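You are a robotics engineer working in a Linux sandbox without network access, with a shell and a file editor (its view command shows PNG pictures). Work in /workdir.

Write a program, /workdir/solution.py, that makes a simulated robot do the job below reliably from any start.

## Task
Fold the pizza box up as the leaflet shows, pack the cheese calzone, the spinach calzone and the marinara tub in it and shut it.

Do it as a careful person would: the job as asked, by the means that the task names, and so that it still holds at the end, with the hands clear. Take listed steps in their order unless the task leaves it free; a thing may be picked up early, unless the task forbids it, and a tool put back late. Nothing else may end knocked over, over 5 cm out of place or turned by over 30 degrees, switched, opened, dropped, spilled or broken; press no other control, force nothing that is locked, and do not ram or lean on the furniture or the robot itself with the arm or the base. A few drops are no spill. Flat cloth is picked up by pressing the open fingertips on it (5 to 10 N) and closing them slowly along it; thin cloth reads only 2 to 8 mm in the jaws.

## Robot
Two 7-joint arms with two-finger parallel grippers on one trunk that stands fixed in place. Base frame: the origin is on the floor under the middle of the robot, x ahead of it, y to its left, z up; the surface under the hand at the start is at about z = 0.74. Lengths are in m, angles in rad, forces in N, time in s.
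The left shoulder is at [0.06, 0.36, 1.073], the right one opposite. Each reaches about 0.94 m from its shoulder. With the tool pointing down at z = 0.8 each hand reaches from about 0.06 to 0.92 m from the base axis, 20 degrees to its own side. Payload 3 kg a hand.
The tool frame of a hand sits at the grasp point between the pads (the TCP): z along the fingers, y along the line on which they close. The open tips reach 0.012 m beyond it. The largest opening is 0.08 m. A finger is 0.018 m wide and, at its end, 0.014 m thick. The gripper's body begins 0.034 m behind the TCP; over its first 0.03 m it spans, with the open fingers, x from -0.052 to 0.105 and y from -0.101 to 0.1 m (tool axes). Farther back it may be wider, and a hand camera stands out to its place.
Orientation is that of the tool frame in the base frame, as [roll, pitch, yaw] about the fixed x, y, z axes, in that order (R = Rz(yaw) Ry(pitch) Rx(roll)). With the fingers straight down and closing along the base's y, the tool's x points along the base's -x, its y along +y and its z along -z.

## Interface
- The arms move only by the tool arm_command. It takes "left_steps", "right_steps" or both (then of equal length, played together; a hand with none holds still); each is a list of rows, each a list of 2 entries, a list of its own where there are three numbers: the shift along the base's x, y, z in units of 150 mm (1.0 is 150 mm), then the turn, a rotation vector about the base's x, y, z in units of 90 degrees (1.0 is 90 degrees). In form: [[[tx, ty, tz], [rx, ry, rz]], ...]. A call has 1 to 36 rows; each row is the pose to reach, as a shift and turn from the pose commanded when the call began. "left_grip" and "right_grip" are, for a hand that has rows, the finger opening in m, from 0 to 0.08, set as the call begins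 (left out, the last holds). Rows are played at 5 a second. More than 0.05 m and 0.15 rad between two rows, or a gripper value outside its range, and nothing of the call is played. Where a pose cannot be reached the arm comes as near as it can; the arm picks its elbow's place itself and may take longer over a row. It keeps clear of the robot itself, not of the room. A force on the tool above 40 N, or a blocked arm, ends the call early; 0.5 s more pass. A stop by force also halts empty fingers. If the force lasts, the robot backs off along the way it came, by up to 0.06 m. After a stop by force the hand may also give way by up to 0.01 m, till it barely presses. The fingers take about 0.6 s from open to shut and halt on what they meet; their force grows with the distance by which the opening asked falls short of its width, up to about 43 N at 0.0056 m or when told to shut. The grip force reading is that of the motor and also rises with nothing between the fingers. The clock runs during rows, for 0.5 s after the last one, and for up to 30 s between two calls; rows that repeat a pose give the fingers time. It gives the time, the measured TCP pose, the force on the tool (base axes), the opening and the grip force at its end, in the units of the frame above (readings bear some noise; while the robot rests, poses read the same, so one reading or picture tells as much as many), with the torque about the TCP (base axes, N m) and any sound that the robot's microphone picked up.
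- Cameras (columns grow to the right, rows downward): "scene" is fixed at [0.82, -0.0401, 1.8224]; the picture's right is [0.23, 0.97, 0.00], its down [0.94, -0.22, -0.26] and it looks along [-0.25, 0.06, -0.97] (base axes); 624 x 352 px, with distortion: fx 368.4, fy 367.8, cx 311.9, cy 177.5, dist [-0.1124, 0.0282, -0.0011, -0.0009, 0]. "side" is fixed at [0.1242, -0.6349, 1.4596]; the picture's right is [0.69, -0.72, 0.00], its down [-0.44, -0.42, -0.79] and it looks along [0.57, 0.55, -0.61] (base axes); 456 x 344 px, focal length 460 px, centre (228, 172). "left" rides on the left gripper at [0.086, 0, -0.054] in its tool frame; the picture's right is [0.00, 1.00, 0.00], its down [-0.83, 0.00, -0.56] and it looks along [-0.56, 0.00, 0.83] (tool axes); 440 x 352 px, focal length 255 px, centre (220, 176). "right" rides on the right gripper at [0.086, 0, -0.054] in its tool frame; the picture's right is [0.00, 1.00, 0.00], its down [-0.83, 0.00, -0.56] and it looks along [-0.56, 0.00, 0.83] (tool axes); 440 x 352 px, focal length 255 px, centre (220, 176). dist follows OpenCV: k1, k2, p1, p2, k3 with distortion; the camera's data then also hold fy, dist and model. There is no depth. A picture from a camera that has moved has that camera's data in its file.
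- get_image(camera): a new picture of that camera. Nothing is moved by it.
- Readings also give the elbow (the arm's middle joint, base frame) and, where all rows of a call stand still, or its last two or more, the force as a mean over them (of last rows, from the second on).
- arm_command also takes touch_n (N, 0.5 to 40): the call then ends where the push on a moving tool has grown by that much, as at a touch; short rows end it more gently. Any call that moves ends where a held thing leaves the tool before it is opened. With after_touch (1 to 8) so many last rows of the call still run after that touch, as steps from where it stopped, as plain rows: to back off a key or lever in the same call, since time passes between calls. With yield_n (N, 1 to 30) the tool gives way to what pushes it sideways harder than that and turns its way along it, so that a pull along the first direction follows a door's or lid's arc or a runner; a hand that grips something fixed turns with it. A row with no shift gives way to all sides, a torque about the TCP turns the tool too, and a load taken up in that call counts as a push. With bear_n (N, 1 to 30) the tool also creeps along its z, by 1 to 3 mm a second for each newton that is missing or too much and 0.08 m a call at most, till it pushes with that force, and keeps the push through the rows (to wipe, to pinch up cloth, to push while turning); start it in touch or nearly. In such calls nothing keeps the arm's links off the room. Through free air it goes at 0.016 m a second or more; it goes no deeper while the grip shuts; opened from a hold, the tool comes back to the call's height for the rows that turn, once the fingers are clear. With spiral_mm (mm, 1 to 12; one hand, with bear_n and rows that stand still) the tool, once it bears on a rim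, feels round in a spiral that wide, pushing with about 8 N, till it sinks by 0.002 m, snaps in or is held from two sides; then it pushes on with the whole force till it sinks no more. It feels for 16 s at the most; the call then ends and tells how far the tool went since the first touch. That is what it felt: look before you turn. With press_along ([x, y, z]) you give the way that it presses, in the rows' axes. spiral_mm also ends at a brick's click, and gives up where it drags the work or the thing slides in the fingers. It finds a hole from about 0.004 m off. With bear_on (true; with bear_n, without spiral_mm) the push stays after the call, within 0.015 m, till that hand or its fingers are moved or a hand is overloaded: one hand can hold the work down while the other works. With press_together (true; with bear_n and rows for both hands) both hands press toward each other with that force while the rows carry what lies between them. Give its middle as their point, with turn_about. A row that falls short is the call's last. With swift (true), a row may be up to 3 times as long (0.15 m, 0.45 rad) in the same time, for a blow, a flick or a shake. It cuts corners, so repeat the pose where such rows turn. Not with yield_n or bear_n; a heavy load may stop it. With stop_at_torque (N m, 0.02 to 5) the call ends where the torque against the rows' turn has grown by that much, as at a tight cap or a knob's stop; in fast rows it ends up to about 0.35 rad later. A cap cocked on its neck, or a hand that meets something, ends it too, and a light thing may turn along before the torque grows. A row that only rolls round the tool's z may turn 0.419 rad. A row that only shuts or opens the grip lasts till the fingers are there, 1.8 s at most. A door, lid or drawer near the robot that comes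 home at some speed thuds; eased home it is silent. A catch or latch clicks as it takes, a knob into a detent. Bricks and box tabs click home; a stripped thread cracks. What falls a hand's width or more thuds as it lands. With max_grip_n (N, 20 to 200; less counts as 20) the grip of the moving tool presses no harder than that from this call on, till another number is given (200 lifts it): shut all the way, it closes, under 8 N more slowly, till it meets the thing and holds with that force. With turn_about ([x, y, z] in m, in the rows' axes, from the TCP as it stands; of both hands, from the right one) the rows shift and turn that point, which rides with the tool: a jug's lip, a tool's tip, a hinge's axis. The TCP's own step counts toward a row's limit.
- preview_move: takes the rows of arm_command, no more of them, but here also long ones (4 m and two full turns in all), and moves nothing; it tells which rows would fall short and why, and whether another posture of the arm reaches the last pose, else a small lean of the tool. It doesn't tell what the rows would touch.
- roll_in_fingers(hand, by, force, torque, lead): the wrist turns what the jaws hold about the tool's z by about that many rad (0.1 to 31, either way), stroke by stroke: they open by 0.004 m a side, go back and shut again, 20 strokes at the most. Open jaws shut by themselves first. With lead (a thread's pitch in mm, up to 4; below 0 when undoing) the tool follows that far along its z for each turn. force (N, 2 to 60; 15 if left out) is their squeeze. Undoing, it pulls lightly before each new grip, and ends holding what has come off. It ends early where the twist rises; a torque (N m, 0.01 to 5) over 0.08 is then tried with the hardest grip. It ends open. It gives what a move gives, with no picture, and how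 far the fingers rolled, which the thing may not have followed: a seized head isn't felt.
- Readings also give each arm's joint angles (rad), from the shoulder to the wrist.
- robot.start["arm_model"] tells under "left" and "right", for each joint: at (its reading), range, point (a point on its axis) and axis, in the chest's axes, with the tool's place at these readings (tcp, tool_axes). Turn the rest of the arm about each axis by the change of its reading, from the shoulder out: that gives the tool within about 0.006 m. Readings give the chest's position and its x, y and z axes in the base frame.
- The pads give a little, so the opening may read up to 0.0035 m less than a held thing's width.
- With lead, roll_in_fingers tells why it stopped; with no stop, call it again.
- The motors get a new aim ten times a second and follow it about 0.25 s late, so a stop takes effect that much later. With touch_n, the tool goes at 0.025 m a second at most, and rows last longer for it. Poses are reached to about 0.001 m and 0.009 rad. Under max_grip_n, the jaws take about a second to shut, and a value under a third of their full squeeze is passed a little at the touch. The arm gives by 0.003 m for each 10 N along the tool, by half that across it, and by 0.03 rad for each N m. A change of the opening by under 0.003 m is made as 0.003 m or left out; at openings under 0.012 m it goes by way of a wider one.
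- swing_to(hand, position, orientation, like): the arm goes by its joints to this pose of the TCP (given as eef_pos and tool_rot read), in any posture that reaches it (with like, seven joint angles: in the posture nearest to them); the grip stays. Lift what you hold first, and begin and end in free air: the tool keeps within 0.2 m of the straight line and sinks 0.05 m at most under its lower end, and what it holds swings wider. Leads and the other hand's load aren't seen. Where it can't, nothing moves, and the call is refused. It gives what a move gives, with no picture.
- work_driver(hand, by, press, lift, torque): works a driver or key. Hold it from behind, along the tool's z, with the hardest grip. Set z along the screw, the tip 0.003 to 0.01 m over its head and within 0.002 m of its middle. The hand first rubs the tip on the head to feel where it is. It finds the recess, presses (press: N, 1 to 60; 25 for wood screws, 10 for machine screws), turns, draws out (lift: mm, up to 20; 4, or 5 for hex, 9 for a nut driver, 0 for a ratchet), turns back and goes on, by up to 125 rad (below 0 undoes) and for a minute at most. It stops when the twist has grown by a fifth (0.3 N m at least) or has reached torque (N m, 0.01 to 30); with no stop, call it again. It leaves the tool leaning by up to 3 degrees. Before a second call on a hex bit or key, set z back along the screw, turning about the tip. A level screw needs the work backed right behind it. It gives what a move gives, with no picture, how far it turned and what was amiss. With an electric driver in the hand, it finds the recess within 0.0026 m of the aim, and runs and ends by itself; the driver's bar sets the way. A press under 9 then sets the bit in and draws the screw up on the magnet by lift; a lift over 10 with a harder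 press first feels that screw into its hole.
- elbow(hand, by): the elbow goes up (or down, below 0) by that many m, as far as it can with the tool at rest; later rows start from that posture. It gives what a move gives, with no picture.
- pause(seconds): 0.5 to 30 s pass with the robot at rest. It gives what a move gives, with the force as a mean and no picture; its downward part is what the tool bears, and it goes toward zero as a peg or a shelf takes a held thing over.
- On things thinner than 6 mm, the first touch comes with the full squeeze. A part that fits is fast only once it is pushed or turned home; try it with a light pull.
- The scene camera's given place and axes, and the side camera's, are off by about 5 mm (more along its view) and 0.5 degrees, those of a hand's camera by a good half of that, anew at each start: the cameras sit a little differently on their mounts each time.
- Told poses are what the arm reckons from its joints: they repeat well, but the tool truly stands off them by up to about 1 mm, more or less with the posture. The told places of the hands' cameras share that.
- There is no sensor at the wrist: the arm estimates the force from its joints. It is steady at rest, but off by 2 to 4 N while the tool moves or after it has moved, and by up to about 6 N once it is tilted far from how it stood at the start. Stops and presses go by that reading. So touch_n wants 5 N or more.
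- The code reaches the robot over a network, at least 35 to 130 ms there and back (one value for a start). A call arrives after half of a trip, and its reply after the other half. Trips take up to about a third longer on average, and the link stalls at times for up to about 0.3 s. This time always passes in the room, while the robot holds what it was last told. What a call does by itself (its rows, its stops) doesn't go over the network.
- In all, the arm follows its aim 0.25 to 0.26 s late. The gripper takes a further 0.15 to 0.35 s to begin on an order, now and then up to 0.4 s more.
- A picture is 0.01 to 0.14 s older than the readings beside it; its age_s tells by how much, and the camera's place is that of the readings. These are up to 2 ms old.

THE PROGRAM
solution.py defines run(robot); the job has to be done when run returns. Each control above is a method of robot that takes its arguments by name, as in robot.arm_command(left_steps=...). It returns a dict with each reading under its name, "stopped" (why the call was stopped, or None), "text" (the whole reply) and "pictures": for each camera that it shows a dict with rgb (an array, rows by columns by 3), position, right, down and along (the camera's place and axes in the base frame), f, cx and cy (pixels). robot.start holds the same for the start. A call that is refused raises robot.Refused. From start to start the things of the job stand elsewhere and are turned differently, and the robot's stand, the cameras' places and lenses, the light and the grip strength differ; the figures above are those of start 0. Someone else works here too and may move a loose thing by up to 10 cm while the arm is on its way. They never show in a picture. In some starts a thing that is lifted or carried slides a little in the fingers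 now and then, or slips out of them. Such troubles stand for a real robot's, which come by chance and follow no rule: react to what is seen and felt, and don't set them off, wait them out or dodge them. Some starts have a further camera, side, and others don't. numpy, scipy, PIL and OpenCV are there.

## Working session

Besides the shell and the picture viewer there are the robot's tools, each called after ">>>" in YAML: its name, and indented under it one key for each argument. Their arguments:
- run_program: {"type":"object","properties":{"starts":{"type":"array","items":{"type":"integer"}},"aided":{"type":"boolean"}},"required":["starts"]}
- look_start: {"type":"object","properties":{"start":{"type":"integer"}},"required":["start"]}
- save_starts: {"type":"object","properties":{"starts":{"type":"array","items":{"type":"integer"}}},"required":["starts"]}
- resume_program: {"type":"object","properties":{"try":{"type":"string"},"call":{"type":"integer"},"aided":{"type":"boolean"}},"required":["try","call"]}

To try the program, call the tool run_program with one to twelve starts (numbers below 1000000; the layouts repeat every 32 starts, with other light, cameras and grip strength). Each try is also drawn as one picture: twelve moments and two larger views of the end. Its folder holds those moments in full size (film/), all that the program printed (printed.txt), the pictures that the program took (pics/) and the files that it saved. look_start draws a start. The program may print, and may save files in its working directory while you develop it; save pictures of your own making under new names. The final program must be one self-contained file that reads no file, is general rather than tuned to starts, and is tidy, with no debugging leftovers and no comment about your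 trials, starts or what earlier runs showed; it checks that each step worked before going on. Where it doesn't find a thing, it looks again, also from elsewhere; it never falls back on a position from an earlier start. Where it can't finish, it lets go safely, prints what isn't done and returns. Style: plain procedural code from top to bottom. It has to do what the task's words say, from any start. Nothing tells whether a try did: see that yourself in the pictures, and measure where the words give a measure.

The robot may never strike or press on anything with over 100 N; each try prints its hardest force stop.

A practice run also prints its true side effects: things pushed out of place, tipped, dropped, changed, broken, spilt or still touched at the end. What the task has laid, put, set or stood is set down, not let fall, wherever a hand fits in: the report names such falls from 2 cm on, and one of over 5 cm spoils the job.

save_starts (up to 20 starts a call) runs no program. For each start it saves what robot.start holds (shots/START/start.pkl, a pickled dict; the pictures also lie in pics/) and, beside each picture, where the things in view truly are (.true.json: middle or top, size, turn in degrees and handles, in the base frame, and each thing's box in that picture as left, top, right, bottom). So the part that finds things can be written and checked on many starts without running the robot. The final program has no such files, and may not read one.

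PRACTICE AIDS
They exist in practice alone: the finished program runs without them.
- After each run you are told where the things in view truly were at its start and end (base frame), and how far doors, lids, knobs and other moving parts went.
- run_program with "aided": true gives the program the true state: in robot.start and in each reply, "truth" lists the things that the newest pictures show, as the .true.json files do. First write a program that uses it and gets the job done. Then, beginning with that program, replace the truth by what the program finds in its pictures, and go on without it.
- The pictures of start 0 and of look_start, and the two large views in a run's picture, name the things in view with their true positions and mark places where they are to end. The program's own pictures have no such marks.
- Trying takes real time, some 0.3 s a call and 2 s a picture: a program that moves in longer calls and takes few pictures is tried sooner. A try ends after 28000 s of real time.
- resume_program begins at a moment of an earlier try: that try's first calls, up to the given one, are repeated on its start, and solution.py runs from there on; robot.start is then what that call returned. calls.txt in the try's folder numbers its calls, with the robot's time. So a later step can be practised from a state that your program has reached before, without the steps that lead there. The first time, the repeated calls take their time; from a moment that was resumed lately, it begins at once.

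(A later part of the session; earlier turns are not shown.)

```bash
cd /workdir && cat src/c_table.py src/d_look.py
```

```text
# ---------------------------------------------------------------- seeing the table and the food

CELL = 0.002
PLAN = np.dstack(np.meshgrid(np.arange(0.3, 1.06, CELL), np.arange(-0.56, 0.62, CELL), indexing='ij'))
FOOD = {'calzone': dict(count=2, half_length=0.029, radius=0.023, grasp_z=0.0165, width=46.0, force=2.5),
        'tub': dict(count=1, half_length=0.0, radius=0.027, grasp_z=0.024, width=53.5, force=2.5)}


def plan_view(picture, height):
    """The picture laid out on a level plane above the table, white-balanced, and the cells that it shows."""
    pixels = project(picture, np.dstack([PLAN, np.full(PLAN.shape[:2], TABLE_Z + height)]))
    colour, seen = sample(picture['rgb'], pixels) + 4, sample(picture['free'], pixels) > 0.99
    tint = colour[seen] / colour[seen].mean(axis=1, keepdims=True)
    greyest = np.ptp(tint, axis=1) <= np.percentile(np.ptp(tint, axis=1), 50)
    return colour / np.median(tint[greyest], axis=0), seen


def on_table(margin=0.0):
    return (PLAN[..., 0] > state['edge'] + margin) & (PLAN[..., 1] < state['end'] - margin)


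def table_borders(picture):
    """The x of the table's near edge and the y of its left end, from a picture taken above its left part."""
    colour, seen = plan_view(picture, 0)
    grey = seen & (np.ptp(colour, axis=2) < 0.2 * colour.mean(axis=2))
    table = grey & (colour.min(axis=2) < 1.5 * np.percentile(colour.min(axis=2)[grey], 40))
    beyond = seen & ~grey

    def border(table, beyond, places):
        depth = 8
        outer, inner = (cv2.blur(mask.astype(np.float32), (1, depth), anchor=(0, anchor))
                        for mask, anchor in ((beyond, depth - 1), (table, 0)))
        crossing = outer * inner
        row = np.argmax(crossing.sum(axis=1))
        columns = crossing[row] > 0.5
        if columns.sum() < 70:
            return None
        return places[row - depth] + (places[1] - places[0]) * (
            np.median(beyond[row - depth:row + depth, columns].sum(axis=0)) - 0.5)

    edge = border(table, beyond, PLAN[:, 0, 0])
    end = border(table.T[::-1], (seen & ~table).T[::-1] & (PLAN[0, ::-1, 1:] > picture['place'][1]), PLAN[0, ::-1, 1])
    return edge, PLAN[..., 1][table].max() if end is None else end


def find_calzones(picture, height):
    """Golden-brown patches of the right size. The yaw runs along one, with its straight side to the left."""
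    colour, seen = plan_view(picture, height)
    red, green, blue = np.moveaxis(colour, 2, 0)
    golden = seen & on_table(0.004) & (red - blue > 0.22 * (red + blue)) & (green - blue > 0.25 * (red - blue))
    golden = cv2.morphologyEx(golden.astype(np.uint8), cv2.MORPH_CLOSE, np.ones((3, 3), np.uint8))
    golden = cv2.morphologyEx(golden, cv2.MORPH_OPEN, np.ones((3, 3), np.uint8))
    count, labels = cv2.connectedComponents(golden)
    rim = cv2.dilate((~seen).astype(np.uint8), np.ones((5, 5), np.uint8)) > 0
    found = []
    for label in range(1, count):
        cells = PLAN[labels == label]
        if not 2000e-6 < len(cells) * CELL ** 2 < 6000e-6 or rim[labels == label].any():
            continue
        middle = cells.mean(axis=0)
        along = np.linalg.svd(cells - middle, full_matrices=False)[2][0]
        axes = np.array([along, (-along[1], along[0])])
        local = (cells - middle) @ axes.T
        low, high = np.percentile(local, (0.5, 99.5), axis=0)
        if 0.08 < high[0] - low[0] < 0.13:
            way = along * np.sign(np.mean(local[:, 0] ** 2 * local[:, 1]))
            found.append(dict(kind='calzone', at=middle + (low + high) / 2 @ axes,
                              yaw=np.degrees(np.arctan2(way[1], way[0]))))
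    return found


def find_tub(picture, height):
    """A white disc of the lid's size, ringed by a darker ground or by the tub's own red wall."""
    colour, seen = plan_view(picture, height)
    pale = cv2.GaussianBlur(colour.min(axis=2), (0, 0), 0.7)
    red = (colour[..., 0] > 1.5 * colour[..., 1:].max(axis=2)) & (colour[..., 1] < 1.35 * colour[..., 2])

    def ring(image, radius):
        shifts = [np.round(vec(*cos_sin(angle)) * radius / CELL).astype(int) for angle in range(0, 360, 15)]
        return np.array([np.roll(image, shift, axis=(0, 1)) for shift in shifts])

    inside, outside = ring(pale, 0.0235), ring(pale, 0.0305)
    score = np.clip((inside - outside) / (0.4 * inside), 0, 1).mean(axis=0)
    score += np.minimum(ring(red & seen, 0.0305).mean(axis=0), 0.3)
    score *= ring(seen, 0.0305).all(axis=0) & on_table(0.01) & (inside.min(axis=0) > 0.7 * inside.max(axis=0))
    best = np.unravel_index(np.argmax(score), score.shape)
    if score[best] < 0.6:
        return []
    near = (np.linalg.norm(PLAN - PLAN[best], axis=2) < 0.01) * np.clip(score - 0.8 * score[best], 0, None)
    return [dict(kind='tub', at=np.tensordot(near, PLAN, 2) / near.sum(), yaw=0.0)]


def find_food(picture):
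    found = find_calzones(picture, 0.012) + find_tub(picture, 0.029)
    for item in found:
        item['range'] = np.linalg.norm(item['at'] - picture['place'][:2])
    return found


def cells_of(points):
    """The plan's columns and rows at these points."""
    return np.round((points[..., 1::-1] - PLAN[0, 0, ::-1]) / CELL).astype(np.int32)


def value_at(plan, points):
    cells = cells_of(points)
    return plan[np.clip(cells[..., 1], 0, plan.shape[0] - 1), np.clip(cells[..., 0], 0, plan.shape[1] - 1)]


def grown(plan, margin):
    size = 2 * round(margin / CELL) + 1
    return cv2.dilate(plan.astype(np.float32), cv2.getStructuringElement(cv2.MORPH_ELLIPSE, (size, size)))


def box_heights(box):
    """A plan of how high the box would stand over the table at this place."""
    heights = np.zeros(PLAN.shape[:2], np.float32)
    slabs = box_slabs({'x': box[0] * 1000, 'y': box[1] * 1000, 'yaw': box[2], **state['folds']})
    for slab in sorted(slabs, key=lambda corners: corners[:, 2].max()):
        cv2.fillConvexPoly(heights, cv2.convexHull(cells_of(slab)), slab[:, 2].max() - TABLE_Z)
    return heights


def leaflet_heights(pictures):
    """A plan of how high the leaflet stands: a broad white thing beyond the blank, leaning away from its foot."""
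    blank = grown(box_heights(state['box']), 0.008) > 0
    white = np.zeros(PLAN.shape[:2], bool)
    for picture in pictures:
        colour, seen = plan_view(picture, 0)
        pale, ground = colour.min(axis=2), seen & on_table(0.01) & ~blank
        patch = (ground & (pale > 1.5 * np.percentile(pale[ground], 35))).astype(np.uint8)
        patch = cv2.morphologyEx(patch, cv2.MORPH_CLOSE, np.ones((3, 3), np.uint8))
        white |= cv2.erode(patch, np.ones((4, 45), np.uint8), borderValue=0) > 0
    white = cv2.dilate(white.astype(np.uint8), np.ones((6, 45), np.uint8)) > 0
    return np.cumsum(np.maximum.accumulate(white, axis=0), axis=0) * CELL * np.tan(np.radians(60))


# ---------------------------------------------------------------- looking around

FOOD_VIEWS = [('left', (0.60, 0.22), 0.48, 0, 2), ('left', (0.76, 0.14), 0.45, 0, 18),
              ('right', (0.72, -0.15), 0.48, 0, 14), ('left', (0.62, 0.05), 0.42, -60, 12),
              ('left', (0.72, 0.32), 0.40, 0, 14), ('right', (0.60, -0.10), 0.42, 50, 12)]


def table_view(hand, spot, distance, heading, slant):
    return view(hand, vec(*spot, TABLE_Z), distance, heading, slant)


def accept_box(guess, measure=()):
    state['box'] = guess['x'] / 1000, guess['y'] / 1000, wrap(guess['yaw'])
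    state['folds'].update({name: guess[name] for name in measure})


def locate_box(hand, folds=None, shapes=({},)):
    """Find the box again and read the angles of some folds; each is given with the angle that it should have.

    shapes lists the ways in which the box may stand, each as the angles that differ from the known ones."""
    measure = dict(folds or {})
    if state['folds']['back wall'] > 15:        # the raised back wall sags under the lid, so it is read every time
        measure.setdefault('back wall', round(state['folds']['back wall']))
    sideways = 70 * SIDE_OF[hand]
    if 'back wall' in measure:
        target = (0, -110, 60) if state['folds']['lid'] < 30 else (0, -20, 80)
        distance, views = 0.42, ((sideways / 3, 8), (sideways * 1.2, 30))
    else:
        target, distance, views = (0, 0, 20), 0.34, ((0, 22), (sideways, 18))
    for farther in (0, 0.1):
        pictures = [view(hand, box_point(target), distance + farther, heading, slant) for heading, slant in views]
        fits = [(*fit_box(pictures, measure, 120 + 1000 * farther, 45, shape), shape) for shape in shapes]
        guess, share, shape = max(fits, key=lambda fit: fit[1])
        if share > 0.55:
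            accept_box(guess, [*measure, *shape])
            return pictures
    raise Setback('the box is not to be seen')


def look_at_lid():
    """Find the box again, whether its lid is shut, is held ajar by its wings or has sprung open."""
    locate_box('left', {'back wall': 90, 'lid': 90}, [
        {'back wall': back, 'lid': lid, 'lid flap': flap, **both('lid wing', wings), **both('back ear', 88)}
        for back, lid, flap, wings in ((90, 91, 88, 88), (90, 58, 60, 87), (50, 35, 65, 62), (25, 5, 60, 58))])


def calibrate_cameras():
    """Find how each hand's camera sits on its mount, from three views of the flat blank."""
    x, y, yaw = state['box']
    guess = {'x': x * 1000, 'y': y * 1000, 'yaw': yaw}
    for hand in HANDS:
        side = SIDE_OF[hand]
        pictures = [view(hand, vec(min(x, 0.64), max(y, -0.2) - side * beside, TABLE_Z), distance, side * heading, slant)
                    for beside, distance, heading, slant in ((0.03, 0.42, 0, 8), (0.0, 0.30, 80, 20), (0.08, 0.30, -50, 12))]
        guess, share = fit_box(pictures, (), 120, 30)
        offsets = {(hand, k): state['mount'][hand][k] for k in range(6)}
        spreads = {'x': 20, 'y': 20, 'yaw': 5, **{(hand, k): 4 if k < 3 else 0.4 for k in range(6)}}
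        guess, share = fit_outline(pictures, {**guess, **offsets}, spreads)
        if share < 0.7:
            raise Setback('the views of the blank do not agree')
        state['mount'][hand] = vec(*[guess[name] for name in offsets])
        accept_box(guess)


def gather_food(pictures):
    """List the food in these pictures, each thing from the picture taken most nearly above it."""
    food = []
    for item in sorted((item for picture in pictures for item in find_food(picture)), key=lambda item: item['range']):
        alike = sum(other['kind'] == item['kind'] for other in food)
        if alike < FOOD[item['kind']]['count'] and all(np.linalg.norm(item['at'] - other['at']) > 0.035 for other in food):
            food.append(item)
    state['food'] = food
    return len(food) == sum(kind['count'] for kind in FOOD.values())


def find_all_food(pictures=()):
    """Look from one place after another till all the food has been seen."""
    pictures = list(pictures)
    for place in FOOD_VIEWS:
        if gather_food(pictures):
            return
        pictures.append(table_view(*place))
    if not gather_food(pictures):
        raise Setback('not all of the food is to be seen')


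def survey():
    """Find the blank, the table's borders, the leaflet and the food."""
    pictures = [table_view(*place) for place in FOOD_VIEWS[:3]]
    state['box'] = 0.65, -0.15, 0
    guess, share = fit_box(pictures, (), 240, 180)
    if share < 0.4:
        guess, share = fit_box([table_view('right', (0.6, y), 0.5, 0, 4) for y in (-0.35, -0.1)], (), 300, 180)
    if share < 0.4:
        raise Setback('the blank is not to be seen')
    accept_box(guess)
    calibrate_cameras()
    edge, end = table_borders(pictures[0])
    if edge is None:
        edge, end = table_borders(table_view('left', (0.52, 0.25), 0.5, 0, 0))
    if edge is None:
        raise Setback("the table's edge is not to be seen")
    state['edge'], state['end'] = edge, end
    state['leaflet'] = leaflet_heights(pictures[1:])
    find_all_food(pictures)
```

```bash
cd /workdir && cat src/e_food.py src/g_run.py
```

```text
# ---------------------------------------------------------------- handling the food

SLOTS = [('calzone', -36, -26, 90), ('calzone', 36, -26, -90), ('tub', 0, 50, None)]    # kind, X, Y, yaw in the box


def middle_line(item):
    return item['at'] + np.outer((-1, 0, 1), cos_sin(item['yaw'])) * FOOD[item['kind']]['half_length']


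def others(item):
    return [other for other in state['food'] if other is not item]


def gap_between(item, other):
    apart = np.linalg.norm(middle_line(item)[:, None] - middle_line(other), axis=2).min()
    return apart - FOOD[item['kind']]['radius'] - FOOD[other['kind']]['radius']


def heights_around(item):
    """A plan of how high everything but this piece of food stands."""
    heights = np.zeros(PLAN.shape[:2], np.float32)
    for other in others(item):
        ends = cells_of(middle_line(other)).tolist()
        cv2.line(heights, ends[0], ends[2], 0.032, round(2 * FOOD[other['kind']]['radius'] / CELL))
    return np.maximum.reduce([heights, box_heights(state['box']), state['leaflet']])


def hand_points(width):
    """Points (m, tool frame) on the parts of the open hand that could touch something."""
    fingers = [(x, side * (width / 2 + y), z) for side in (-1, 1) for x in (-9, 9)
               for y, z in ((0, 12), (14, 12), (18, -10), (26, -34))]
    body = [(x, y, z) for x in (-30, 0, 30) for y in range(-100, 101, 10) for z in (-34, -90)]
    fittings = [(x, y, -38) for x in (-52, 55, 80, 105) for y in (-20, 0, 20)]
    return np.array(fingers + body + fittings) / 1000


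def within_reach(hand, pose):
    return np.linalg.norm(backed(pose, 207)[0] - shoulder(hand)) < 0.795


def grasps_of(item, upright):
    """The clear ways to take a piece of food, as (hand, pose, opening), the plainest first."""
    kind, heights = FOOD[item['kind']], heights_around(item)
    tight, roomy = grown(heights, 0.004), grown(heights, 0.014)
    ground = vec(*item['at'], TABLE_Z + 0.0055 * (value_at(box_heights(state['box']), item['at']) > 0))
    twists = range(-90, 90, 15) if item['kind'] == 'tub' else [0] if upright else (0, -15, 15, -30, 30)
    tilts = [(0, 0)] if upright else itertools.product((0, 10, -10, 20, 30, 38), (0, -6, 6))
    found = []
    for (pitch, roll), twist, flip, width in itertools.product(tilts, twists, (0, 180), (78, kind['width'] + 12)):
        axes = yawed(item['yaw'] + twist + flip) @ DOWN @ turn((0, 1, 0), pitch) @ turn((1, 0, 0), roll)
        points = hand_points(width) @ axes.T
        place = ground + (0, 0, max(kind['grasp_z'], 0.003 - points[:, 2].min()))
        points += place
        if (points[:, 2] - TABLE_Z - value_at(tight, points)).min() < 0.002 or (twist and item['kind'] != 'tub' and width < 78):
            continue
        cramped = (points[:, 2] - TABLE_Z - value_at(roomy, points)).min() < 0.002
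        cost = abs(pitch) / 15 + abs(roll) / 3 + 2 * cramped + (width < 78) + 0.1 * axes[0, 0]
        cost += abs(twist) / (8 if item['kind'] == 'calzone' else 900)
        found += [(cost + 3 * (hand == 'right'), hand, (place, axes), width) for hand in HANDS
                  if within_reach(hand, (place, axes))]
    return [each[1:] for each in sorted(found, key=lambda each: each[0])]


def carry_path(grasp, goal, spin, height):
    """From a grasp up by height (mm), over to the goal while turning by spin, and down to it."""
    across = [(grasp[0] + part * (goal - grasp[0]), yawed(part * spin) @ grasp[1])
              for part in sweep(0, 1, min(0.34, 45 / (abs(spin) + 1)))]
    return [grasp] + [raised(pose, height) for pose in [grasp] + across] + [across[-1]]


def spare_room():
    """A plan of how far each cell is from the table's borders and from where the box and the hands will work."""
    x, y = PLAN[..., 0], PLAN[..., 1]
    taken = sum(box_heights(box) for box in box_path(state['box'] if is_tray() else edge_place()))
    free = on_table(0.012) & (y > 0.13) & ((y > 0.18) | (x > state['edge'] + 0.09)) & (grown(taken, 0.014) == 0)
    inside, outside = (cv2.distanceTransform(mask.astype(np.uint8), cv2.DIST_L2, 5) for mask in (free, ~free))
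    return (inside - outside) * CELL


def astray(item, room):
    """By how much (m) a piece of food lies in the way, or too far off for the upright left hand."""
    in_the_way = FOOD[item['kind']]['radius'] - value_at(room, middle_line(item)).min()
    return max(in_the_way, np.linalg.norm(item['at'] - shoulder('left')[:2]) - 0.77)


def plan_aside(item):
    """How to take a piece of food to a free spot near the left hand: (hand, opening, path, its new place)."""
    room, spots = spare_room(), []
    for x, y, spin in itertools.product(np.arange(0.5, 0.83, 0.015), np.arange(0.0, 0.4, 0.015), range(-90, 91, 30)):
        goal = dict(item, at=vec(x, y), yaw=item['yaw'] + spin)
        gap, off = min(gap_between(goal, other) for other in others(item)), astray(goal, room)
        way = np.linalg.norm(goal['at'] - item['at'])
        palm = y - 0.105 * abs(cos_sin(goal['yaw'])[0]) * (item['kind'] == 'calzone')     # it has to clear the tray
        if gap > 0.025 and off < max(0, astray(item, room) - 0.03) and (spin or way > 0.02):
            cost = 400 * max(off + 0.008, 0) + 100 * max(0.045 - gap, 0) + 60 * max(0.125 - palm, 0)
            spots.append((cost + way + abs(spin) / 200 - 4 * min(y, 0.28), spin, goal))
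    spots.sort(key=lambda spot: spot[0])
    for hand, grasp, width in grasps_of(item, upright=False)[:60]:
        if not can_follow(hand, [raised(grasp, 75), grasp]):
            continue
        paths = ((carry_path(grasp, vec(*goal['at'], grasp[0][2]), spin, 66 if is_tray() else 38), goal)
                 for _, spin, goal in spots)
        for path, goal in itertools.islice((each for each in paths if within_reach(hand, each[0][-1])), 15):
            if can_follow(hand, path):
                return hand, width, path, goal
    raise Setback(f"no way was found to move the {item['kind']}")


def plan_packing(item, slot):
    """How to take a piece of food to its slot in the box, as plan_aside gives it; None where there is no way."""
    kind, x, y, yaw = slot
    place = box_point((x, y, max(FOOD[kind]['grasp_z'] * 1000 + 3.5, 22)))
    for hand, grasp, width in grasps_of(item, upright=True):
        if yaw is None:
            spin = wrap(2 * (state['box'][2] - np.degrees(np.arctan2(grasp[1][1, 1], grasp[1][0, 1])))) / 2
            spins = spin, spin - np.copysign(180, spin)
        else:
            spin = wrap(state['box'][2] + yaw - item['yaw'])
            spins = spin, spin - np.copysign(360, spin)
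        for spin in spins:
            path = carry_path(grasp, place, spin, 66)
            if abs(spin) < 200 and can_follow(hand, path):
                return hand, width, path, dict(item, at=place[:2], yaw=item['yaw'] + spin)
    return None


def holds_food(hand):
    return state['reply'][hand + '_finger_force'] > 1.0 and opening(hand) > 30


def squeeze(hand, kind):
    """Close on food in small steps, just hard enough to lift it."""
    width = FOOD[kind]['width'] - 1.6
    grip(hand, width + 11, rows=1, max_grip_n=20)
    for _ in range(8):
        grip(hand, width + 5, rows=1)
        grip(hand, width, rows=1)
        wait(0.5)
        force = state['reply'][hand + '_finger_force']
        if force >= FOOD[kind]['force']:
            return
        width -= 0.7 if force > 0.5 else 1.4
    raise Setback(f'the {kind} is not in the fingers')


def hover_over(item, plan):
    """Go above a piece of food and look, till it is seen to lie where the plan takes it. Returns that plan."""
    for looks in range(5):
        planned = plan(item)
        if planned is None:
            raise Setback(f"the {item['kind']} cannot be reached")
        hand, width, path, _ = planned
        hover = raised(path[0], 75)
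        if looks and np.linalg.norm(hover[0] - aim(hand)[0]) < 0.015 and np.linalg.norm(
                rotation_between(hover[1], aim(hand)[1])) < 0.3:
            return planned
        park(OTHER[hand])
        travel(hand, (vec(min(hover[0][0], 0.72), hover[0][1], TABLE_Z + 0.22), hover[1]), then=path[0])
        move(hand, raised(hover, 50), hover, width=78)
        seen = [each for each in find_food(snap(hand)) if each['kind'] == item['kind']
                and np.linalg.norm(each['at'] - item['at']) < 0.04]
        if not seen:
            raise Setback(f"the {item['kind']} is no longer where it was")
        item.update(seen[0])
    raise Setback(f"the {item['kind']} does not stay in its place")


def bring(hand, kind, pose, **options):
    """Take held food to a pose, going on if it has only shifted in the fingers. Returns whether it touched something."""
    for _ in range(4):
        stopped = move(hand, pose, may_stop=True, **options)
        if not holds_food(hand):
            raise Setback(f'the {kind} has slipped out')
        if not stopped or 'left the tool' not in state['reply']['stopped']:
            return stopped
    raise Setback(f'the {kind} keeps shifting in the fingers')


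def carry(item, plan):
    """Pick up a piece of food, take it where the plan says and set it down."""
    kind = item['kind']
    hand, width, path, goal = hover_over(item, plan)
    move(hand, raised(path[0], 75), raised(path[0], 30), width=width)
    if move(hand, path[0], touch_n=7) and aim(hand)[0][2] > path[0][0][2] + 0.003:
        raise Setback(f'the fingers met something at the {kind}')
    move(hand, path[0])
    squeeze(hand, kind)
    state['load'] = hand
    for pose in [raised(path[0], 8)] + path[1:-1]:
        if bring(hand, kind, pose, step=0.03) or np.linalg.norm(aim(hand)[0] - pose[0]) > 0.004:
            raise Setback(f'the {kind} was held up on its way')
    if bring(hand, kind, path[-1], touch_n=7) and aim(hand)[0][2] > path[-1][0][2] + 0.012:
        for pose in path[-2:0:-1]:
            bring(hand, kind, pose, step=0.03)
        raise Setback(f'the {kind} met something on its way down')
    grip(hand, opening(hand) + 6, max_grip_n=200)
    state['load'] = None
    item.update(goal)
    move(hand, raised(path[-1], 90))


def clear_work_place():
    """Move aside all food that lies in the way or too far off, and see that it has got there."""
    for _ in range(8):
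        room = spare_room()
        waiting = [item for item in state['food'] if astray(item, room) > 0.004]
        if not waiting:
            return
        carry(max(waiting, key=lambda item: item['at'][1]), plan_aside)
        if len(waiting) == 1:
            find_all_food()
    raise Setback('food still lies in the way')


def place_in_box(item):
    """Where a piece of food lies in the box's frame (mm), and its yaw there."""
    x, y, yaw = state['box']
    return (vec(*item['at'], 0) - (x, y, 0)) @ yawed(yaw) * 1000, wrap(item['yaw'] - yaw)


def fills(item, slot):
    kind, x, y, yaw = slot
    at, turned = place_in_box(item)
    return item['kind'] == kind and np.abs(at[:2] - (x, y)).max() < 14 and (
        yaw is None or abs(wrap(2 * (turned - yaw))) < 40)


def pack(slot):
    """Lay a piece of food in its slot and see that it lies there."""
    for _ in range(4):
        if any(fills(item, slot) for item in state['food']):
            return
        loose = [item for item in state['food']
                 if item['kind'] == slot[0] and not any(fills(item, other) for other in SLOTS)]
        item = min(loose, key=lambda item: np.linalg.norm(place_in_box(item)[0]))
        if plan_packing(item, slot) is None:
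            carry(item, plan_aside)
        else:
            carry(item, lambda item: plan_packing(item, slot))
        find_all_food(locate_box('left'))
    raise Setback(f'the {slot[0]} is not in its place in the box')


# ---------------------------------------------------------------- the job

def withdraw():
    """Set down what is carried, let go of the box and take both hands out of the way."""
    hand, state['load'] = state['load'], None
    if hand and holds_food(hand):
        move(hand, raised(aim(hand), (TABLE_Z + 0.02 - aim(hand)[0][2]) * 1000), touch_n=7)
    for hand in HANDS:
        grip(hand, min(80, opening(hand) + (20 if opening(hand) > 1 else 0)), max_grip_n=200)
    for hand in HANDS:
        if aim(hand)[0][2] < TABLE_Z + 0.22:
            move(hand, backed(aim(hand), 80), may_stop=True)
    for hand in HANDS * 2:
        try:
            park(hand)
        except (Setback, state['robot'].Refused) as trouble:
            print(f'The {hand} hand is not yet out of the way: {trouble}')


def attempt(action, look_again=None, tries=TRIES):
    """Do an action; after a setback let go, look again and repeat it. Returns whether it got done."""
    for count in range(tries):
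        try:
            if count and look_again:
                look_again()
            action()
            return True
        except (Setback, state['robot'].Refused) as trouble:
            print(f'Setback: {trouble}')
            withdraw()
    return False


def fold(action, hand, results, also=None, slack=14):
    """Make a fold and see that it stays. results gives the angles at which the creases should then rest,
    to within slack; also gives those of other creases that move along."""
    def look():
        locate_box(hand, results)

    def unfinished():
        return [name for name, angle in results.items() if state['folds'][name] < angle - slack]

    def fold_and_look():
        if unfinished():
            action()
            state['folds'].update(results)
        state['folds'].update(also or {})
        look()
        if unfinished():
            raise Setback(f'the {unfinished()[0]} has not stayed folded')

    return attempt(fold_and_look, look)


def wings_are_in():
    return state['folds']['back wall'] > 78 and state['folds']['back wall'] + state['folds']['lid'] > 135


def lower_lid():
    """Bring the lid down till its wings are inside the tray, and see that they hold it there."""
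    if not wings_are_in():
        tuck_wings()
        state['folds'].update({'back wall': 90, 'lid': 58})
        look_at_lid()
    if not wings_are_in():
        raise Setback('the wings have not stayed in the tray')


def shut_lid():
    """Tuck in the flap and see that the lid stays down, which it only does with the flap inside."""
    def is_shut():
        return wings_are_in() and state['folds']['back wall'] + state['folds']['lid'] > 175

    lower_lid()
    if not is_shut():
        tuck_flap()
        look_at_lid()
    if not is_shut():
        raise Setback('the lid has not stayed shut')


def job():
    """The steps of the job in their order, each as what it does and a function that tells whether it got done."""
    def look_at_table():
        find_all_food(locate_box('left'))

    def ears(hand):
        return lambda: fold(lambda: fold_ears(hand), hand, {ear_name(SIDE_OF[hand], end): 54 for end in (-1, 1)})

    def packing(slot):
        return lambda: attempt(lambda: pack(slot), look_at_table, 6)

    tray = {'wall top': 89, 'inner wall': 90, **both('front ear', 90), **both('back ear', 55)}
    return [
        ('find the blank and the food', lambda: attempt(survey)),
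        ('move the food out of the way', lambda: attempt(clear_work_place, look_at_table, 8)),
        ('fold up the right side', lambda: fold(fold_right_side, 'left', {'right side': 57})),
        ('fold up the left side', lambda: fold(fold_left_side, 'right', {'left side': 57})),
        ('fold in the left ears', ears('right')),
        ('fold in the right ears', ears('left')),
        ('fold up the front wall', lambda: fold(raise_front_wall, 'left', {'front wall': 55}, {
            'wall top': 6, 'inner wall': 2, **both('front ear', 66), **both('side', 55)}, 6)),
        ('roll the front wall over', lambda: fold(roll_front_wall, 'left', {'front wall': 90, **both('side', 89)}, tray)),
        ('raise the back wall and fold the flap', lambda: fold(
            raise_lid, 'left', {'back wall': 35, 'lid flap': 60}, both('back ear', 84))),
        ('fold in the wings', lambda: fold(fold_wings, 'left', both('lid wing', 55))),
        ('find the food again', lambda: attempt(look_at_table)),
        ('pack the first calzone', packing(SLOTS[0])),
        ('pack the second calzone', packing(SLOTS[1])),
        ('pack the marinara tub', packing(SLOTS[2])),
        ('tuck the wings into the box', lambda: attempt(lower_lid, look_at_lid)),
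        ('tuck the flap in and shut the lid', lambda: attempt(shut_lid, look_at_lid)),
    ]


def run(robot):
    state.update(robot=robot, reply=robot.start, clicks=0, load=None, mount={hand: np.zeros(6) for hand in HANDS},
                 folds={panel[0]: 0 for panel in PANELS[1:]})
    state['aim'] = {hand: measured(hand) for hand in HANDS}
    steps = job()
    for index, (_, step) in enumerate(steps):
        if not step():
            print('Not done: ' + '; '.join(what for what, _ in steps[index:]) + '.')
            return
    withdraw()
    print('The box is folded, packed and shut.')
```

```bash
cd /workdir && cat src/a_base.py; cat plan.py tv.py; cat src/dev.py; cat build.sh sum.sh sh.sh
```

```text
"""Fold a pizza box from its flat blank, pack two calzones and a tub of sauce in it and shut it.

A pose is a pair (position, axes) in the base frame, in metres. Places on the box are given in
millimetres in the box's own frame: its origin lies under the middle of the box's floor, Y points
to the front wall and Z up. Angles are in degrees.
"""
import itertools

import cv2
import numpy as np
from scipy.spatial.transform import Rotation

HANDS = ('left', 'right')
OTHER = {'left': 'right', 'right': 'left'}
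SIDE_OF = {'left': -1, 'right': 1}      # the side of the box (sign of X) on which each hand works
NAME_OF = {-1: 'right', 1: 'left'}      # those sides as seen from the front of the box
TABLE_Z = 0.74
DOWN = np.diag([-1.0, 1.0, -1.0])       # fingers down, camera toward the robot
CAMERA_AT = np.array([0.086, 0.0, -0.054])
CAMERA_TILT = 34.0
SET_TIME = 35                           # seconds for which a fold is held so that its crease sets
TRIES = 3

state = {}                              # the robot, its last readings and all that has been found


class Setback(Exception):
    """A step did not go as it should."""


# ---------------------------------------------------------------- geometry

def vec(*values):
    return np.array(values, float)


def unit(v):
    return np.asarray(v, float) / np.linalg.norm(v)


def cos_sin(angle):
    return np.cos(np.radians(angle)), np.sin(np.radians(angle))


def turn(axis, angle):
    """Rotation matrix about an axis."""
    x, y, z = unit(axis)
    c, s = cos_sin(angle)
    cross = np.array([[0, -z, y], [z, 0, -x], [-y, x, 0]])
    return np.eye(3) + s * cross + (1 - c) * cross @ cross


def yawed(angle):
    return turn((0, 0, 1), angle)


def wrap(angle):
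    return (angle + 180) % 360 - 180


def rotation_between(start, end):
    return Rotation.from_matrix(end @ start.T).as_rotvec()


def roll_pitch_yaw(axes):
    yaw = np.arctan2(axes[1, 0], axes[0, 0])
    rest = yawed(-np.degrees(yaw)) @ axes
    return [float(np.arctan2(-rest[1, 2], rest[1, 1])), float(np.arctan2(-rest[2, 0], rest[0, 0])), float(yaw)]


def tool_axes(fingers, closing):
    """Tool axes with the fingers pointing one way and closing along another."""
    z = unit(fingers)
    y = unit(closing - z * np.dot(closing, z))
    return np.column_stack([np.cross(y, z), y, z])


def leaning(lean, camera):
    """Fingers down and closing along X; the camera is toward Y (1) or -Y (-1), the hand leans that way."""
    c, s = cos_sin(lean)
    return tool_axes((0, -camera * s, -c), vec(camera, 0, 0))


def box_point(point):
    x, y, yaw = state['box']
    return vec(x, y, TABLE_Z) + yawed(yaw) @ np.asarray(point, float) / 1000


def on_box(point, axes):
    return box_point(point), yawed(state['box'][2]) @ axes


def turned_about(pose, point, axis, angle):
    """The pose turned about a line that is given in the box's frame."""
    centre, rotation = box_point(point), turn(yawed(state['box'][2]) @ axis, angle)
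    return centre + rotation @ (pose[0] - centre), rotation @ pose[1]


def raised(pose, mm):
    return pose[0] + vec(0, 0, mm / 1000), pose[1]


def backed(pose, mm):
    return pose[0] - pose[1][:, 2] * mm / 1000, pose[1]


def sweep(start, end, step):
    """Values from just after start to end, no farther apart than step."""
    count = int(np.ceil(np.max(np.abs(np.subtract(end, start))) / step))
    return np.linspace(start, end, max(count, 1) + 1)[1:]


# ---------------------------------------------------------------- arm kinematics

def arm_at(hand, joints):
    """Tool pose, and a point and the axis of each joint, for these joint angles."""
    start = state['robot'].start
    model = start['arm_model'][hand]
    place, axes = np.array(start['chest position']), np.array(start['chest axes']).T
    points, directions = [], []
    for angle, zero, point, axis in zip(joints, model['at'], np.array(model['point']), model['axis']):
        points.append(place + axes @ point)
        directions.append(axes @ unit(axis))
        axes = axes @ turn(axis, np.degrees(angle - zero))
        place = points[-1] - axes @ point
    tool = place + axes @ model['tcp'], axes @ np.array(model['tool_axes']).T
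    return tool, np.array(points), np.array(directions)


def shoulder(hand):
    return arm_at(hand, np.zeros(7))[1][0]


def solve_arm(hand, pose, joints):
    """Joint angles for a pose, found from the given ones, and their least room to a limit (rad).

    The room is below zero where the pose is missed."""
    low, high = np.array(state['robot'].start['arm_model'][hand]['range']).T
    for _ in range(80):
        tool, points, directions = arm_at(hand, joints)
        miss = np.r_[pose[0] - tool[0], 0.3 * rotation_between(tool[1], pose[1])]
        jacobian = np.vstack([np.cross(directions, tool[0] - points).T, 0.3 * directions.T])
        inverse = jacobian.T @ np.linalg.inv(jacobian @ jacobian.T + 1e-4 * np.eye(6))
        change = inverse @ miss
        change *= min(1, 0.3 / (np.abs(change).max() + 1e-9))
        off_middle = (2 * joints - low - high) / (high - low)
        change -= (np.eye(7) - inverse @ jacobian) @ (0.1 * off_middle ** 3)
        joints, before = np.clip(joints + change, low, high), joints
        if np.abs(joints - before).max() < 3e-3:
            break
    if np.linalg.norm(miss) > 0.002:
        return joints, -np.linalg.norm(miss)
    return joints, np.minimum(joints - low, high - joints).min()


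def posture(hand, pose):
    """The elbow-up posture that reaches a pose best, as solve_arm gives it."""
    seeds = [vec(0.2, 0.1, 0.1, 2.0, 0.0, 1.1, roll) for roll in (-2.8, -0.8, 1.2)]
    return max((solve_arm(hand, pose, seed) for seed in seeds), key=lambda found: found[1])


def can_follow(hand, poses):
    """Whether the arm can pass through the poses with room to spare in every joint."""
    joints, room = posture(hand, poses[0])
    for pose in poses[1:]:
        if room < 0.12:
            break
        joints, room = solve_arm(hand, pose, joints)
    return room >= 0.12


# ---------------------------------------------------------------- moving

def measured(hand):
    reply = state['reply']
    return np.array(reply[hand + '_eef_pos']), Rotation.from_euler('xyz', reply[hand + '_tool_rot']).as_matrix()


def aim(hand):
    return state['aim'][hand]


def opening(hand):
    return state['reply'][hand + '_opening'] * 1000


def rows_through(paths, step, twist):
    """Split the hands' paths into equally many poses, at most step (m) and twist (rad) apart."""
    rows = {hand: [] for hand in paths}
    last = {hand: aim(hand) for hand in paths}
    for index in range(max(len(path) for path in paths.values())):
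        goal = {hand: path[min(index, len(path) - 1)] for hand, path in paths.items()}
        moves = {hand: (goal[hand][0] - last[hand][0], rotation_between(last[hand][1], goal[hand][1]))
                 for hand in paths}
        longest = max(max(np.linalg.norm(shift) / step, np.linalg.norm(spin) / twist) for shift, spin in moves.values())
        for hand, (shift, spin) in moves.items():
            for part in sweep(0, 1, 1 / max(longest, 1)):
                axes = Rotation.from_rotvec(part * spin).as_matrix() @ last[hand][1]
                rows[hand].append((last[hand][0] + part * shift, axes))
        last = goal
    return rows


def play(paths, step=0.04, twist=0.14, may_stop=False, **options):
    """Take one hand or both through their poses. Returns whether the move was stopped on its way."""
    rows = rows_through(paths, step, twist)
    for first in range(0, len(next(iter(rows.values()))), 36):
        for hand in paths:
            place, axes = aim(hand)
            options[hand + '_steps'] = [
                [((row[0] - place) / 0.15).tolist(), (rotation_between(axes, row[1]) / (np.pi / 2)).tolist()]
                for row in rows[hand][first:first + 36]]
        reply = state['reply'] = state['robot'].arm_command(**options)
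        state['clicks'] += sum(line.count('click') for line in reply['text'].splitlines() if line.startswith('heard'))
        short = [hand for hand in paths if hand + ' hand out of reach' in reply['text']]
        for hand in HANDS:
            if reply['stopped'] or hand in short:
                state['aim'][hand] = measured(hand)
            elif hand in paths:
                state['aim'][hand] = rows[hand][first:first + 36][-1]
        if reply['stopped']:
            if may_stop or 'touch_n' in options:
                return True
            raise Setback(reply['stopped'])
        if short and not may_stop:
            raise Setback(f'the {short[0]} hand fell short')
    return False


def move(hand, *poses, width=None, **options):
    """Take one hand through poses; width is the opening (mm) to set on the way."""
    if width is not None:
        options[hand + '_grip'] = width / 1000
    return play({hand: list(poses)}, **options)


def grip(hand, width, rows=3, **options):
    move(hand, *[aim(hand)] * rows, width=width, may_stop=True, **options)


def pinch(hand, what, thickness=3):
    """Shut the fingers on card and make sure that it is between them."""
    grip(hand, 0, rows=4)
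    still_pinched(hand, what, thickness)


def still_pinched(hand, what, thickness=3):
    if not 0.5 * thickness < opening(hand) < thickness + 3:
        raise Setback(f'the {what} is not in the fingers')


def lift_off(hand, mm):
    """Rise from a press, during which the arm has crept on from its aim, and take the aim anew."""
    move(hand, raised(aim(hand), mm), may_stop=True)
    state['aim'][hand] = measured(hand)


def wait(seconds):
    for start in np.arange(0, seconds, 30):
        state['reply'] = state['robot'].pause(seconds=float(min(30, seconds - start)))


def travel(hand, pose, then=None):
    """Swing through free air to a pose, rising first if the hand is low; the posture suits the pose that comes then."""
    low = (TABLE_Z + 0.18 - aim(hand)[0][2]) * 1000
    if low > 5:
        move(hand, raised(aim(hand), low), may_stop=True)
    joints, _ = solve_arm(hand, pose, posture(hand, then or pose)[0])
    reply = state['reply'] = state['robot'].swing_to(
        hand=hand, position=pose[0].tolist(), orientation=roll_pitch_yaw(pose[1]), like=joints.tolist())
    for each in HANDS if reply['stopped'] else [hand]:
        state['aim'][each] = measured(each)
    if reply['stopped']:
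        raise Setback(reply['stopped'])


def park(hand):
    """Put a hand out of the way, high and to its own side."""
    place = vec(0.42, 0.5, 1.05) if hand == 'left' else vec(0.42, -0.6, 1.05)
    if np.linalg.norm(aim(hand)[0] - place) > 0.02:
        travel(hand, (place, yawed(60 * SIDE_OF[hand]) @ DOWN))

# python3 plan.py RUN STEP : load a saved state and draw the plan of heights / spare room
exec(open('dry.py').read().split("if __name__")[0])
def load(run,step):
    r=setup(int(run.split('start')[1])%32); s=pickle.load(open(f'runs/{run}/step{step:02d}.pkl','rb')); r.start={**r.start,**s.pop('start')}; s.pop('aim'); state.update(s); return r
def drawplan(out='m.png'):
    h=np.maximum(box_heights(state['box']),state['leaflet']); room=spare_room()
    im=np.zeros((*h.shape,3),np.uint8); im[...,1]=np.where(room>0,90,0); im[...,2]=np.clip(h*2500,0,200)+(h>0)*55; im[...,0]=on_table()*90
    for it in state['food']:
        e=cells_of(middle_line(it)).tolist(); cv2.line(im,e[0],e[2],(0,200,255),round(2*FOOD[it['kind']]['radius']/CELL))
    cv2.imwrite(out,cv2.resize(im[::-1,::-1],None,fx=1.4,fy=1.4))
if __name__=='__main__':
    load(sys.argv[1],int(sys.argv[2])); drawplan(); room=spare_room(); print(state['edge'],state['end'])
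    for it in state['food']:
        g=grasps_of(it,False); print(it['kind'],it['at'],round(it['yaw']),'astray',round(astray(it,room),3),'grasps',len(g),sum(can_follow(h,[raised(p,75),p]) for h,p,w in g[:60]))
import sys,time,pickle,json,glob
exec(open('src/a_base.py').read()); exec(open('src/b_vision.py').read()); exec(open('src/c_table.py').read())
from lay import truth
np.set_printoptions(precision=1,suppress=True,linewidth=160)
def draw(pic,g,sc=2):
    im=cv2.resize(pic['rgb'][:,:,::-1].astype(np.uint8),None,fx=sc,fy=sc,interpolation=cv2.INTER_CUBIC)
    sl=box_slabs(g); w,n=silhouette(pic,sl); px=project(pic,w@np.vstack(sl)); m,f,s=edge_offsets(pic,px,n,2)
    for p,mm,ff,ss in zip(px,m,f,s):
        if ss: cv2.circle(im,tuple(int(v*16) for v in (p+.5)*sc-.5),20,(0,255,0) if ff and abs(mm)<0.6 else (0,255,255) if ff and abs(mm)<1.2 else (0,0,255),-1,cv2.LINE_AA,4)
    c,_=cv2.findContours((pic['free']<.5).astype(np.uint8),cv2.RETR_LIST,cv2.CHAIN_APPROX_SIMPLE); cv2.drawContours(im,[(x*sc).astype(np.int32) for x in c],-1,(255,0,0),1)
    return im
def reset():
    state.update(mount={h:np.zeros(6) for h in HANDS},folds={p[0]:0 for p in PANELS[1:]},box=(0.65,-0.15,0))
def startpic(n,h):
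    s=pickle.load(open(f'shots/{n}/start.pkl','rb')); state['reply']=s
    return prepared(h,s['pictures'][h],measured(h),opening(h))
def look(run,i,setstate=True):
    q=pickle.load(open(f'runs/{run}/looks/{i:03d}.pkl','rb'))
    if setstate: state.update({k:v for k,v in q['state'].items() if v is not None})
    p=prepared(q['hand'],dict(rgb=q['rgb'],position=q['place'],right=q['axes'][:,0],down=q['axes'][:,1],along=q['axes'][:,2],f=q['focal'],cx=q['centre'][0]+.5,cy=q['centre'][1]+.5),q['tool'],q['width'])
    p.update({k:q[k] for k in ('T','now','step','call','by','state','tool','width')},id=i); return p
def tile(ims,cols,out='m.png'):
    h=max(i.shape[0] for i in ims); w=max(i.shape[1] for i in ims); rows=-(-len(ims)//cols); M=np.zeros((rows*h,cols*w,3),np.uint8)
    for k,i in enumerate(ims): M[k//cols*h:k//cols*h+i.shape[0],k%cols*w:k%cols*w+i.shape[1]]=i
    cv2.imwrite(out,M)
def foodview(p,sc=1.5):
    im=cv2.resize(p['rgb'][:,:,::-1].astype(np.uint8),None,fx=sc,fy=sc,interpolation=cv2.INTER_CUBIC)
    P=lambda x:tuple(int(v) for v in (project(p,np.array(x))+.5)*sc)
    for it in find_food(p):
        z=TABLE_Z+(.012 if it['kind']=='calzone' else .029); d=np.array(cos_sin(it['yaw']))*(.052 if it['kind']=='calzone' else .027)
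        cv2.line(im,P([*(it['at']-d),z]),P([*(it['at']+d),z]),(0,255,0),1); cv2.circle(im,P([*it['at'],z]),3,(0,255,0),1)
    for k,t in p['T'].items():
        if k in p['now'] and ('calz' in k or 'tub' in k): cv2.circle(im,P([*t['centre'][:2],TABLE_Z+(.012 if 'calz' in k else .029)]),2,(255,0,0),-1)
    cv2.putText(im,f"{p['id']} {p['by'][0]} c{p['call']}",(3,14),0,.5,(0,255,255),1); return im


# ================= DEV OVERLAY =================
import pickle, os, time, traceback, inspect
np.set_printoptions(precision=1, suppress=True, linewidth=200)
DEV = dict(n=0, T={}, looks=0)
def log(*a): print(*a, file=open('log.txt', 'a'))
def fmt(v): return '(' + ' '.join('%.1f' % x for x in v) + ')'
class Spy:
    def __init__(s, r): s.r = r; s.start = r.start; s.Refused = r.Refused
    def __getattr__(s, name):
        def call(**kw):
            where = [f.function + ':' + str(f.lineno) for f in inspect.stack(0)[1:9] if f.function not in ('play', 'move', 'grip', 'wait', '<lambda>', '<listcomp>', 'call')][:2]
            try: r = getattr(s.r, name)(**kw)
            except s.r.Refused as e:
                DEV['n'] += 1; log(f"[{DEV['n']}] REFUSED {name} {where} {e}"); raise
            DEV['n'] += 1
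            if name == 'get_image':
                DEV['now'] = {t['name']: t for t in r.get('truth', [])}; DEV['T'].update(DEV['now'])
            else:
                DEV['last'] = r
            extra = [l for l in r['text'].split('\n') if l and not l.startswith(('t:', 'left_', 'right_', 'chest', 'stops so far', 'left joints', 'right joints'))]
            if name in ('arm_command', 'swing_to'):
                x, y, yaw = state.get('box', (0, 0, 0)); Q = yawed(yaw); out = []
                for h in HANDS:
                    if h + '_steps' in kw or kw.get('hand') == h or np.linalg.norm(r[h + '_contact_force']) > 6:
                        out.append(f"{h[0].upper()}{fmt((np.array(r[h + '_eef_pos']) - (x, y, TABLE_Z)) @ Q * 1000)} F{fmt(np.array(r[h + '_contact_force']) @ Q)} op{r[h + '_opening'] * 1000:.1f}/{r[h + '_finger_force']}")
                log(f"[{DEV['n']}]", '<'.join(where), 'SW' if name == 'swing_to' else '', *out, *[e[:130] for e in extra if name != 'swing_to' or r['stopped']])
            if name == 'arm_command' and any(w.split(':')[0] in PROBE for w in where[:1]): probe()
            return r
        return call
def probe():
    r = state['robot'].get_image(camera=PROBECAM); f = {k[10:]: t['now'] for k, t in DEV['now'].items() if 'now' in t}; t = tbox(); b = state['box']
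    old = DEV.setdefault('probed', {}); log('   ->', {k: v for k, v in f.items() if abs(v - old.get(k, 0)) > 0.9}, fmt((*((np.subtract(t[:2], b[:2])) @ yawed(b[2])[:2, :2] * 1000), wrap(t[2] - b[2]))))
    old.update({k: v for k, v in f.items() if abs(v - old.get(k, 0)) > 0.9})
def tbox():
    b = DEV['T'].get('pizza box'); return b and (*(np.array(b['centre'][:2]) + 0.0018 * yawed(b['yaw'])[:2, 1]), wrap(b['yaw'] + 180))
def tfolds(): return {k[10:]: t['now'] for k, t in DEV['T'].items() if 'now' in t and k.startswith('pizza box ')}
_snap, _accept, _gather, _fit_box, _print = snap, accept_box, gather_food, fit_box, print
def snap(hand):
    p = _snap(hand); DEV['looks'] += 1; p['id'] = DEV['looks']
    os.makedirs('looks', exist_ok=True)
    q = {k: v for k, v in p.items() if k not in ('rgb', 'pale', 'free')}
    q.update(rgb=p['rgb'].astype(np.uint8), tool=measured(hand), width=opening(hand), T=dict(DEV['T']), now=list(DEV.get('now', [])), step=DEV.get('step'), call=DEV['n'],
             by=[f.function for f in inspect.stack(0)[1:6]], state={k: pickle.loads(pickle.dumps(state.get(k))) for k in ('box', 'folds', 'mount', 'edge', 'end', 'food')})
    pickle.dump(q, open(f"looks/{p['id']:03d}.pkl", 'wb')); return p
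def fit_box(pictures, measure, span, spin, shape=None):
    pickle.dump(dict(ids=[p['id'] for p in pictures], measure=dict(measure), span=span, spin=spin), open(f"looks/{pictures[-1]['id']:03d}.fit", 'wb'))
    g, sh = _fit_box(pictures, measure, span, spin, shape); t, f = tbox(), tfolds()
    log(f"FIT {[p['id'] for p in pictures]} share {sh:.2f} at {fmt((g['x'], g['y'], g['yaw']))}", 'err ' + fmt((g['x'] - t[0] * 1000, g['y'] - t[1] * 1000, wrap(g['yaw'] - t[2]))) if t else '',
        {m: (round(float(g[m])), f.get(m)) for m in measure}, 'TRUE', {k: v for k, v in f.items() if abs(v - state['folds'][k]) > 4 and k not in measure})
    if USE_TRUTH and t and span < 200 and 'edge' in state:
        g.update({m: f.get(m, g[m]) for m in measure}, x=t[0] * 1000, y=t[1] * 1000, yaw=t[2]); sh = 1
    return g, sh
def gather_food(pictures):
    ok = _gather(pictures); out = []
    for it in state['food']:
        c = [t for k, t in DEV['T'].items() if it['kind'] in k]
        out.append(it['kind'][0] + fmt(it['at'] * 1000) + f"{it['yaw']:.0f}" + ('e' + fmt(min(((it['at'] - t['centre'][:2]) * 1000 for t in c), key=np.linalg.norm)) if c else ''))
    if pictures: log('FOOD', [p['id'] for p in pictures], ok, *out)
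    return ok
def print(*a, **k):
    if 'file' not in k: log('PRINT', *a)
    _print(*a, **k)
def run(robot):
    spy = Spy(robot)
    state.update(robot=spy, reply=robot.start, clicks=0, load=None, mount={hand: np.zeros(6) for hand in HANDS}, folds={panel[0]: 0 for panel in PANELS[1:]})
    state['aim'] = {hand: measured(hand) for hand in HANDS}
    first = 0
    if RESUME:
        RESUME[0] = RESUME[0] if isinstance(RESUME[0], str) else min(RESUME[0], key=lambda d: abs(pickle.load(open(f'/workdir/runs/{d}/step{RESUME[1]:02d}.pkl', 'rb'))['t'] - robot.start['t']))
        saved = pickle.load(open(f'/workdir/runs/{RESUME[0]}/step{RESUME[1]:02d}.pkl', 'rb')); first = RESUME[2] if len(RESUME) > 2 else RESUME[1]
        spy.start = saved.pop('start'); DEV['n'] = saved.pop('n'); saved.pop('t', 0); state.update(saved)
    steps = job()
    try:
        if EXP: exec(open('/workdir/' + EXP).read(), globals())
        for index, (what, step) in enumerate(steps):
            if index < first: continue
            if index > LAST: return
            wait(0.5); DEV['step'] = index
            pickle.dump({**{k: v for k, v in state.items() if k not in ('robot', 'reply')}, 'n': DEV['n'], 't': state['reply']['t'], 'start': {k: v for k, v in spy.start.items() if k != 'pictures'}}, open(f'step{index:02d}.pkl', 'wb'))
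            log(f"==== STEP {index} call {DEV['n']} t={state['reply']['t']} cpu={time.process_time():.0f}: {what}", f"edge {state['edge']:.4f} end {state['end']:.3f} mount {state['mount']}" if index == 1 else '')
            if not step():
                print('Not done: ' + what); return
        withdraw(); print('The box is folded, packed and shut.')
    except Exception:
        log(traceback.format_exc()); raise
#!/bin/bash
# ./build.sh            -> final solution.py
# ./build.sh dev 'USE_TRUTH=1;RESUME=("036_start27",5);LAST=9'
cd /workdir; cat src/[a-c]_*.py src/d_look.py src/[e-g]_*.py > main.py
if [ "$1" = dev ]; then (cat main.py; echo "USE_TRUTH=0;EXP=None;PROBE=();PROBECAM='left';RESUME=None;LAST=99;$2"; cat src/dev.py) > solution.py; else cp main.py solution.py; fi
python3 solution.py; wc -l main.py
#!/bin/bash
# sum.sh RUN... : steps, setbacks and hard stops of runs
for r in "$@"; do d=$(ls -d runs/$r*|tail -1); echo "## $d: $(grep '==== STEP' $d/log.txt | awk '{printf "%s@%s ",$3,$5}')"
grep -E 'PRINT|REFUSED|Traceback|Error|exceed|above 40|out of reach|==== STEP' $d/log.txt | awk '/==== STEP/{s=$3;next}{print "  s" s, $0}' | sed -E 's/; the command.*//' | cut -c1-${W:-190} | head -${N:-14}; done
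#!/bin/bash
# sh.sh [RUN] [tail]: compact log of the last run
f=$(ls -d runs/*$1*|tail -1)/log.txt; tail -${2:-200} $f | sed -E 's/<[a-z_<>]+:[0-9]+//; s/stopped in row ([0-9]+) \([a-z]+ hand\): /STOP\1 /; s/the force on the tool changed by as much.*/touch/; s/; the command.*//; s/\(the readings.*//; s/  +/ /g; s/\.0\b//g'"; s/'//g; s/ lid wing/W/g; s/ back ear/BE/g; s/left/l/g; s/right/r/g" | cut -c1-${W:-200}
```

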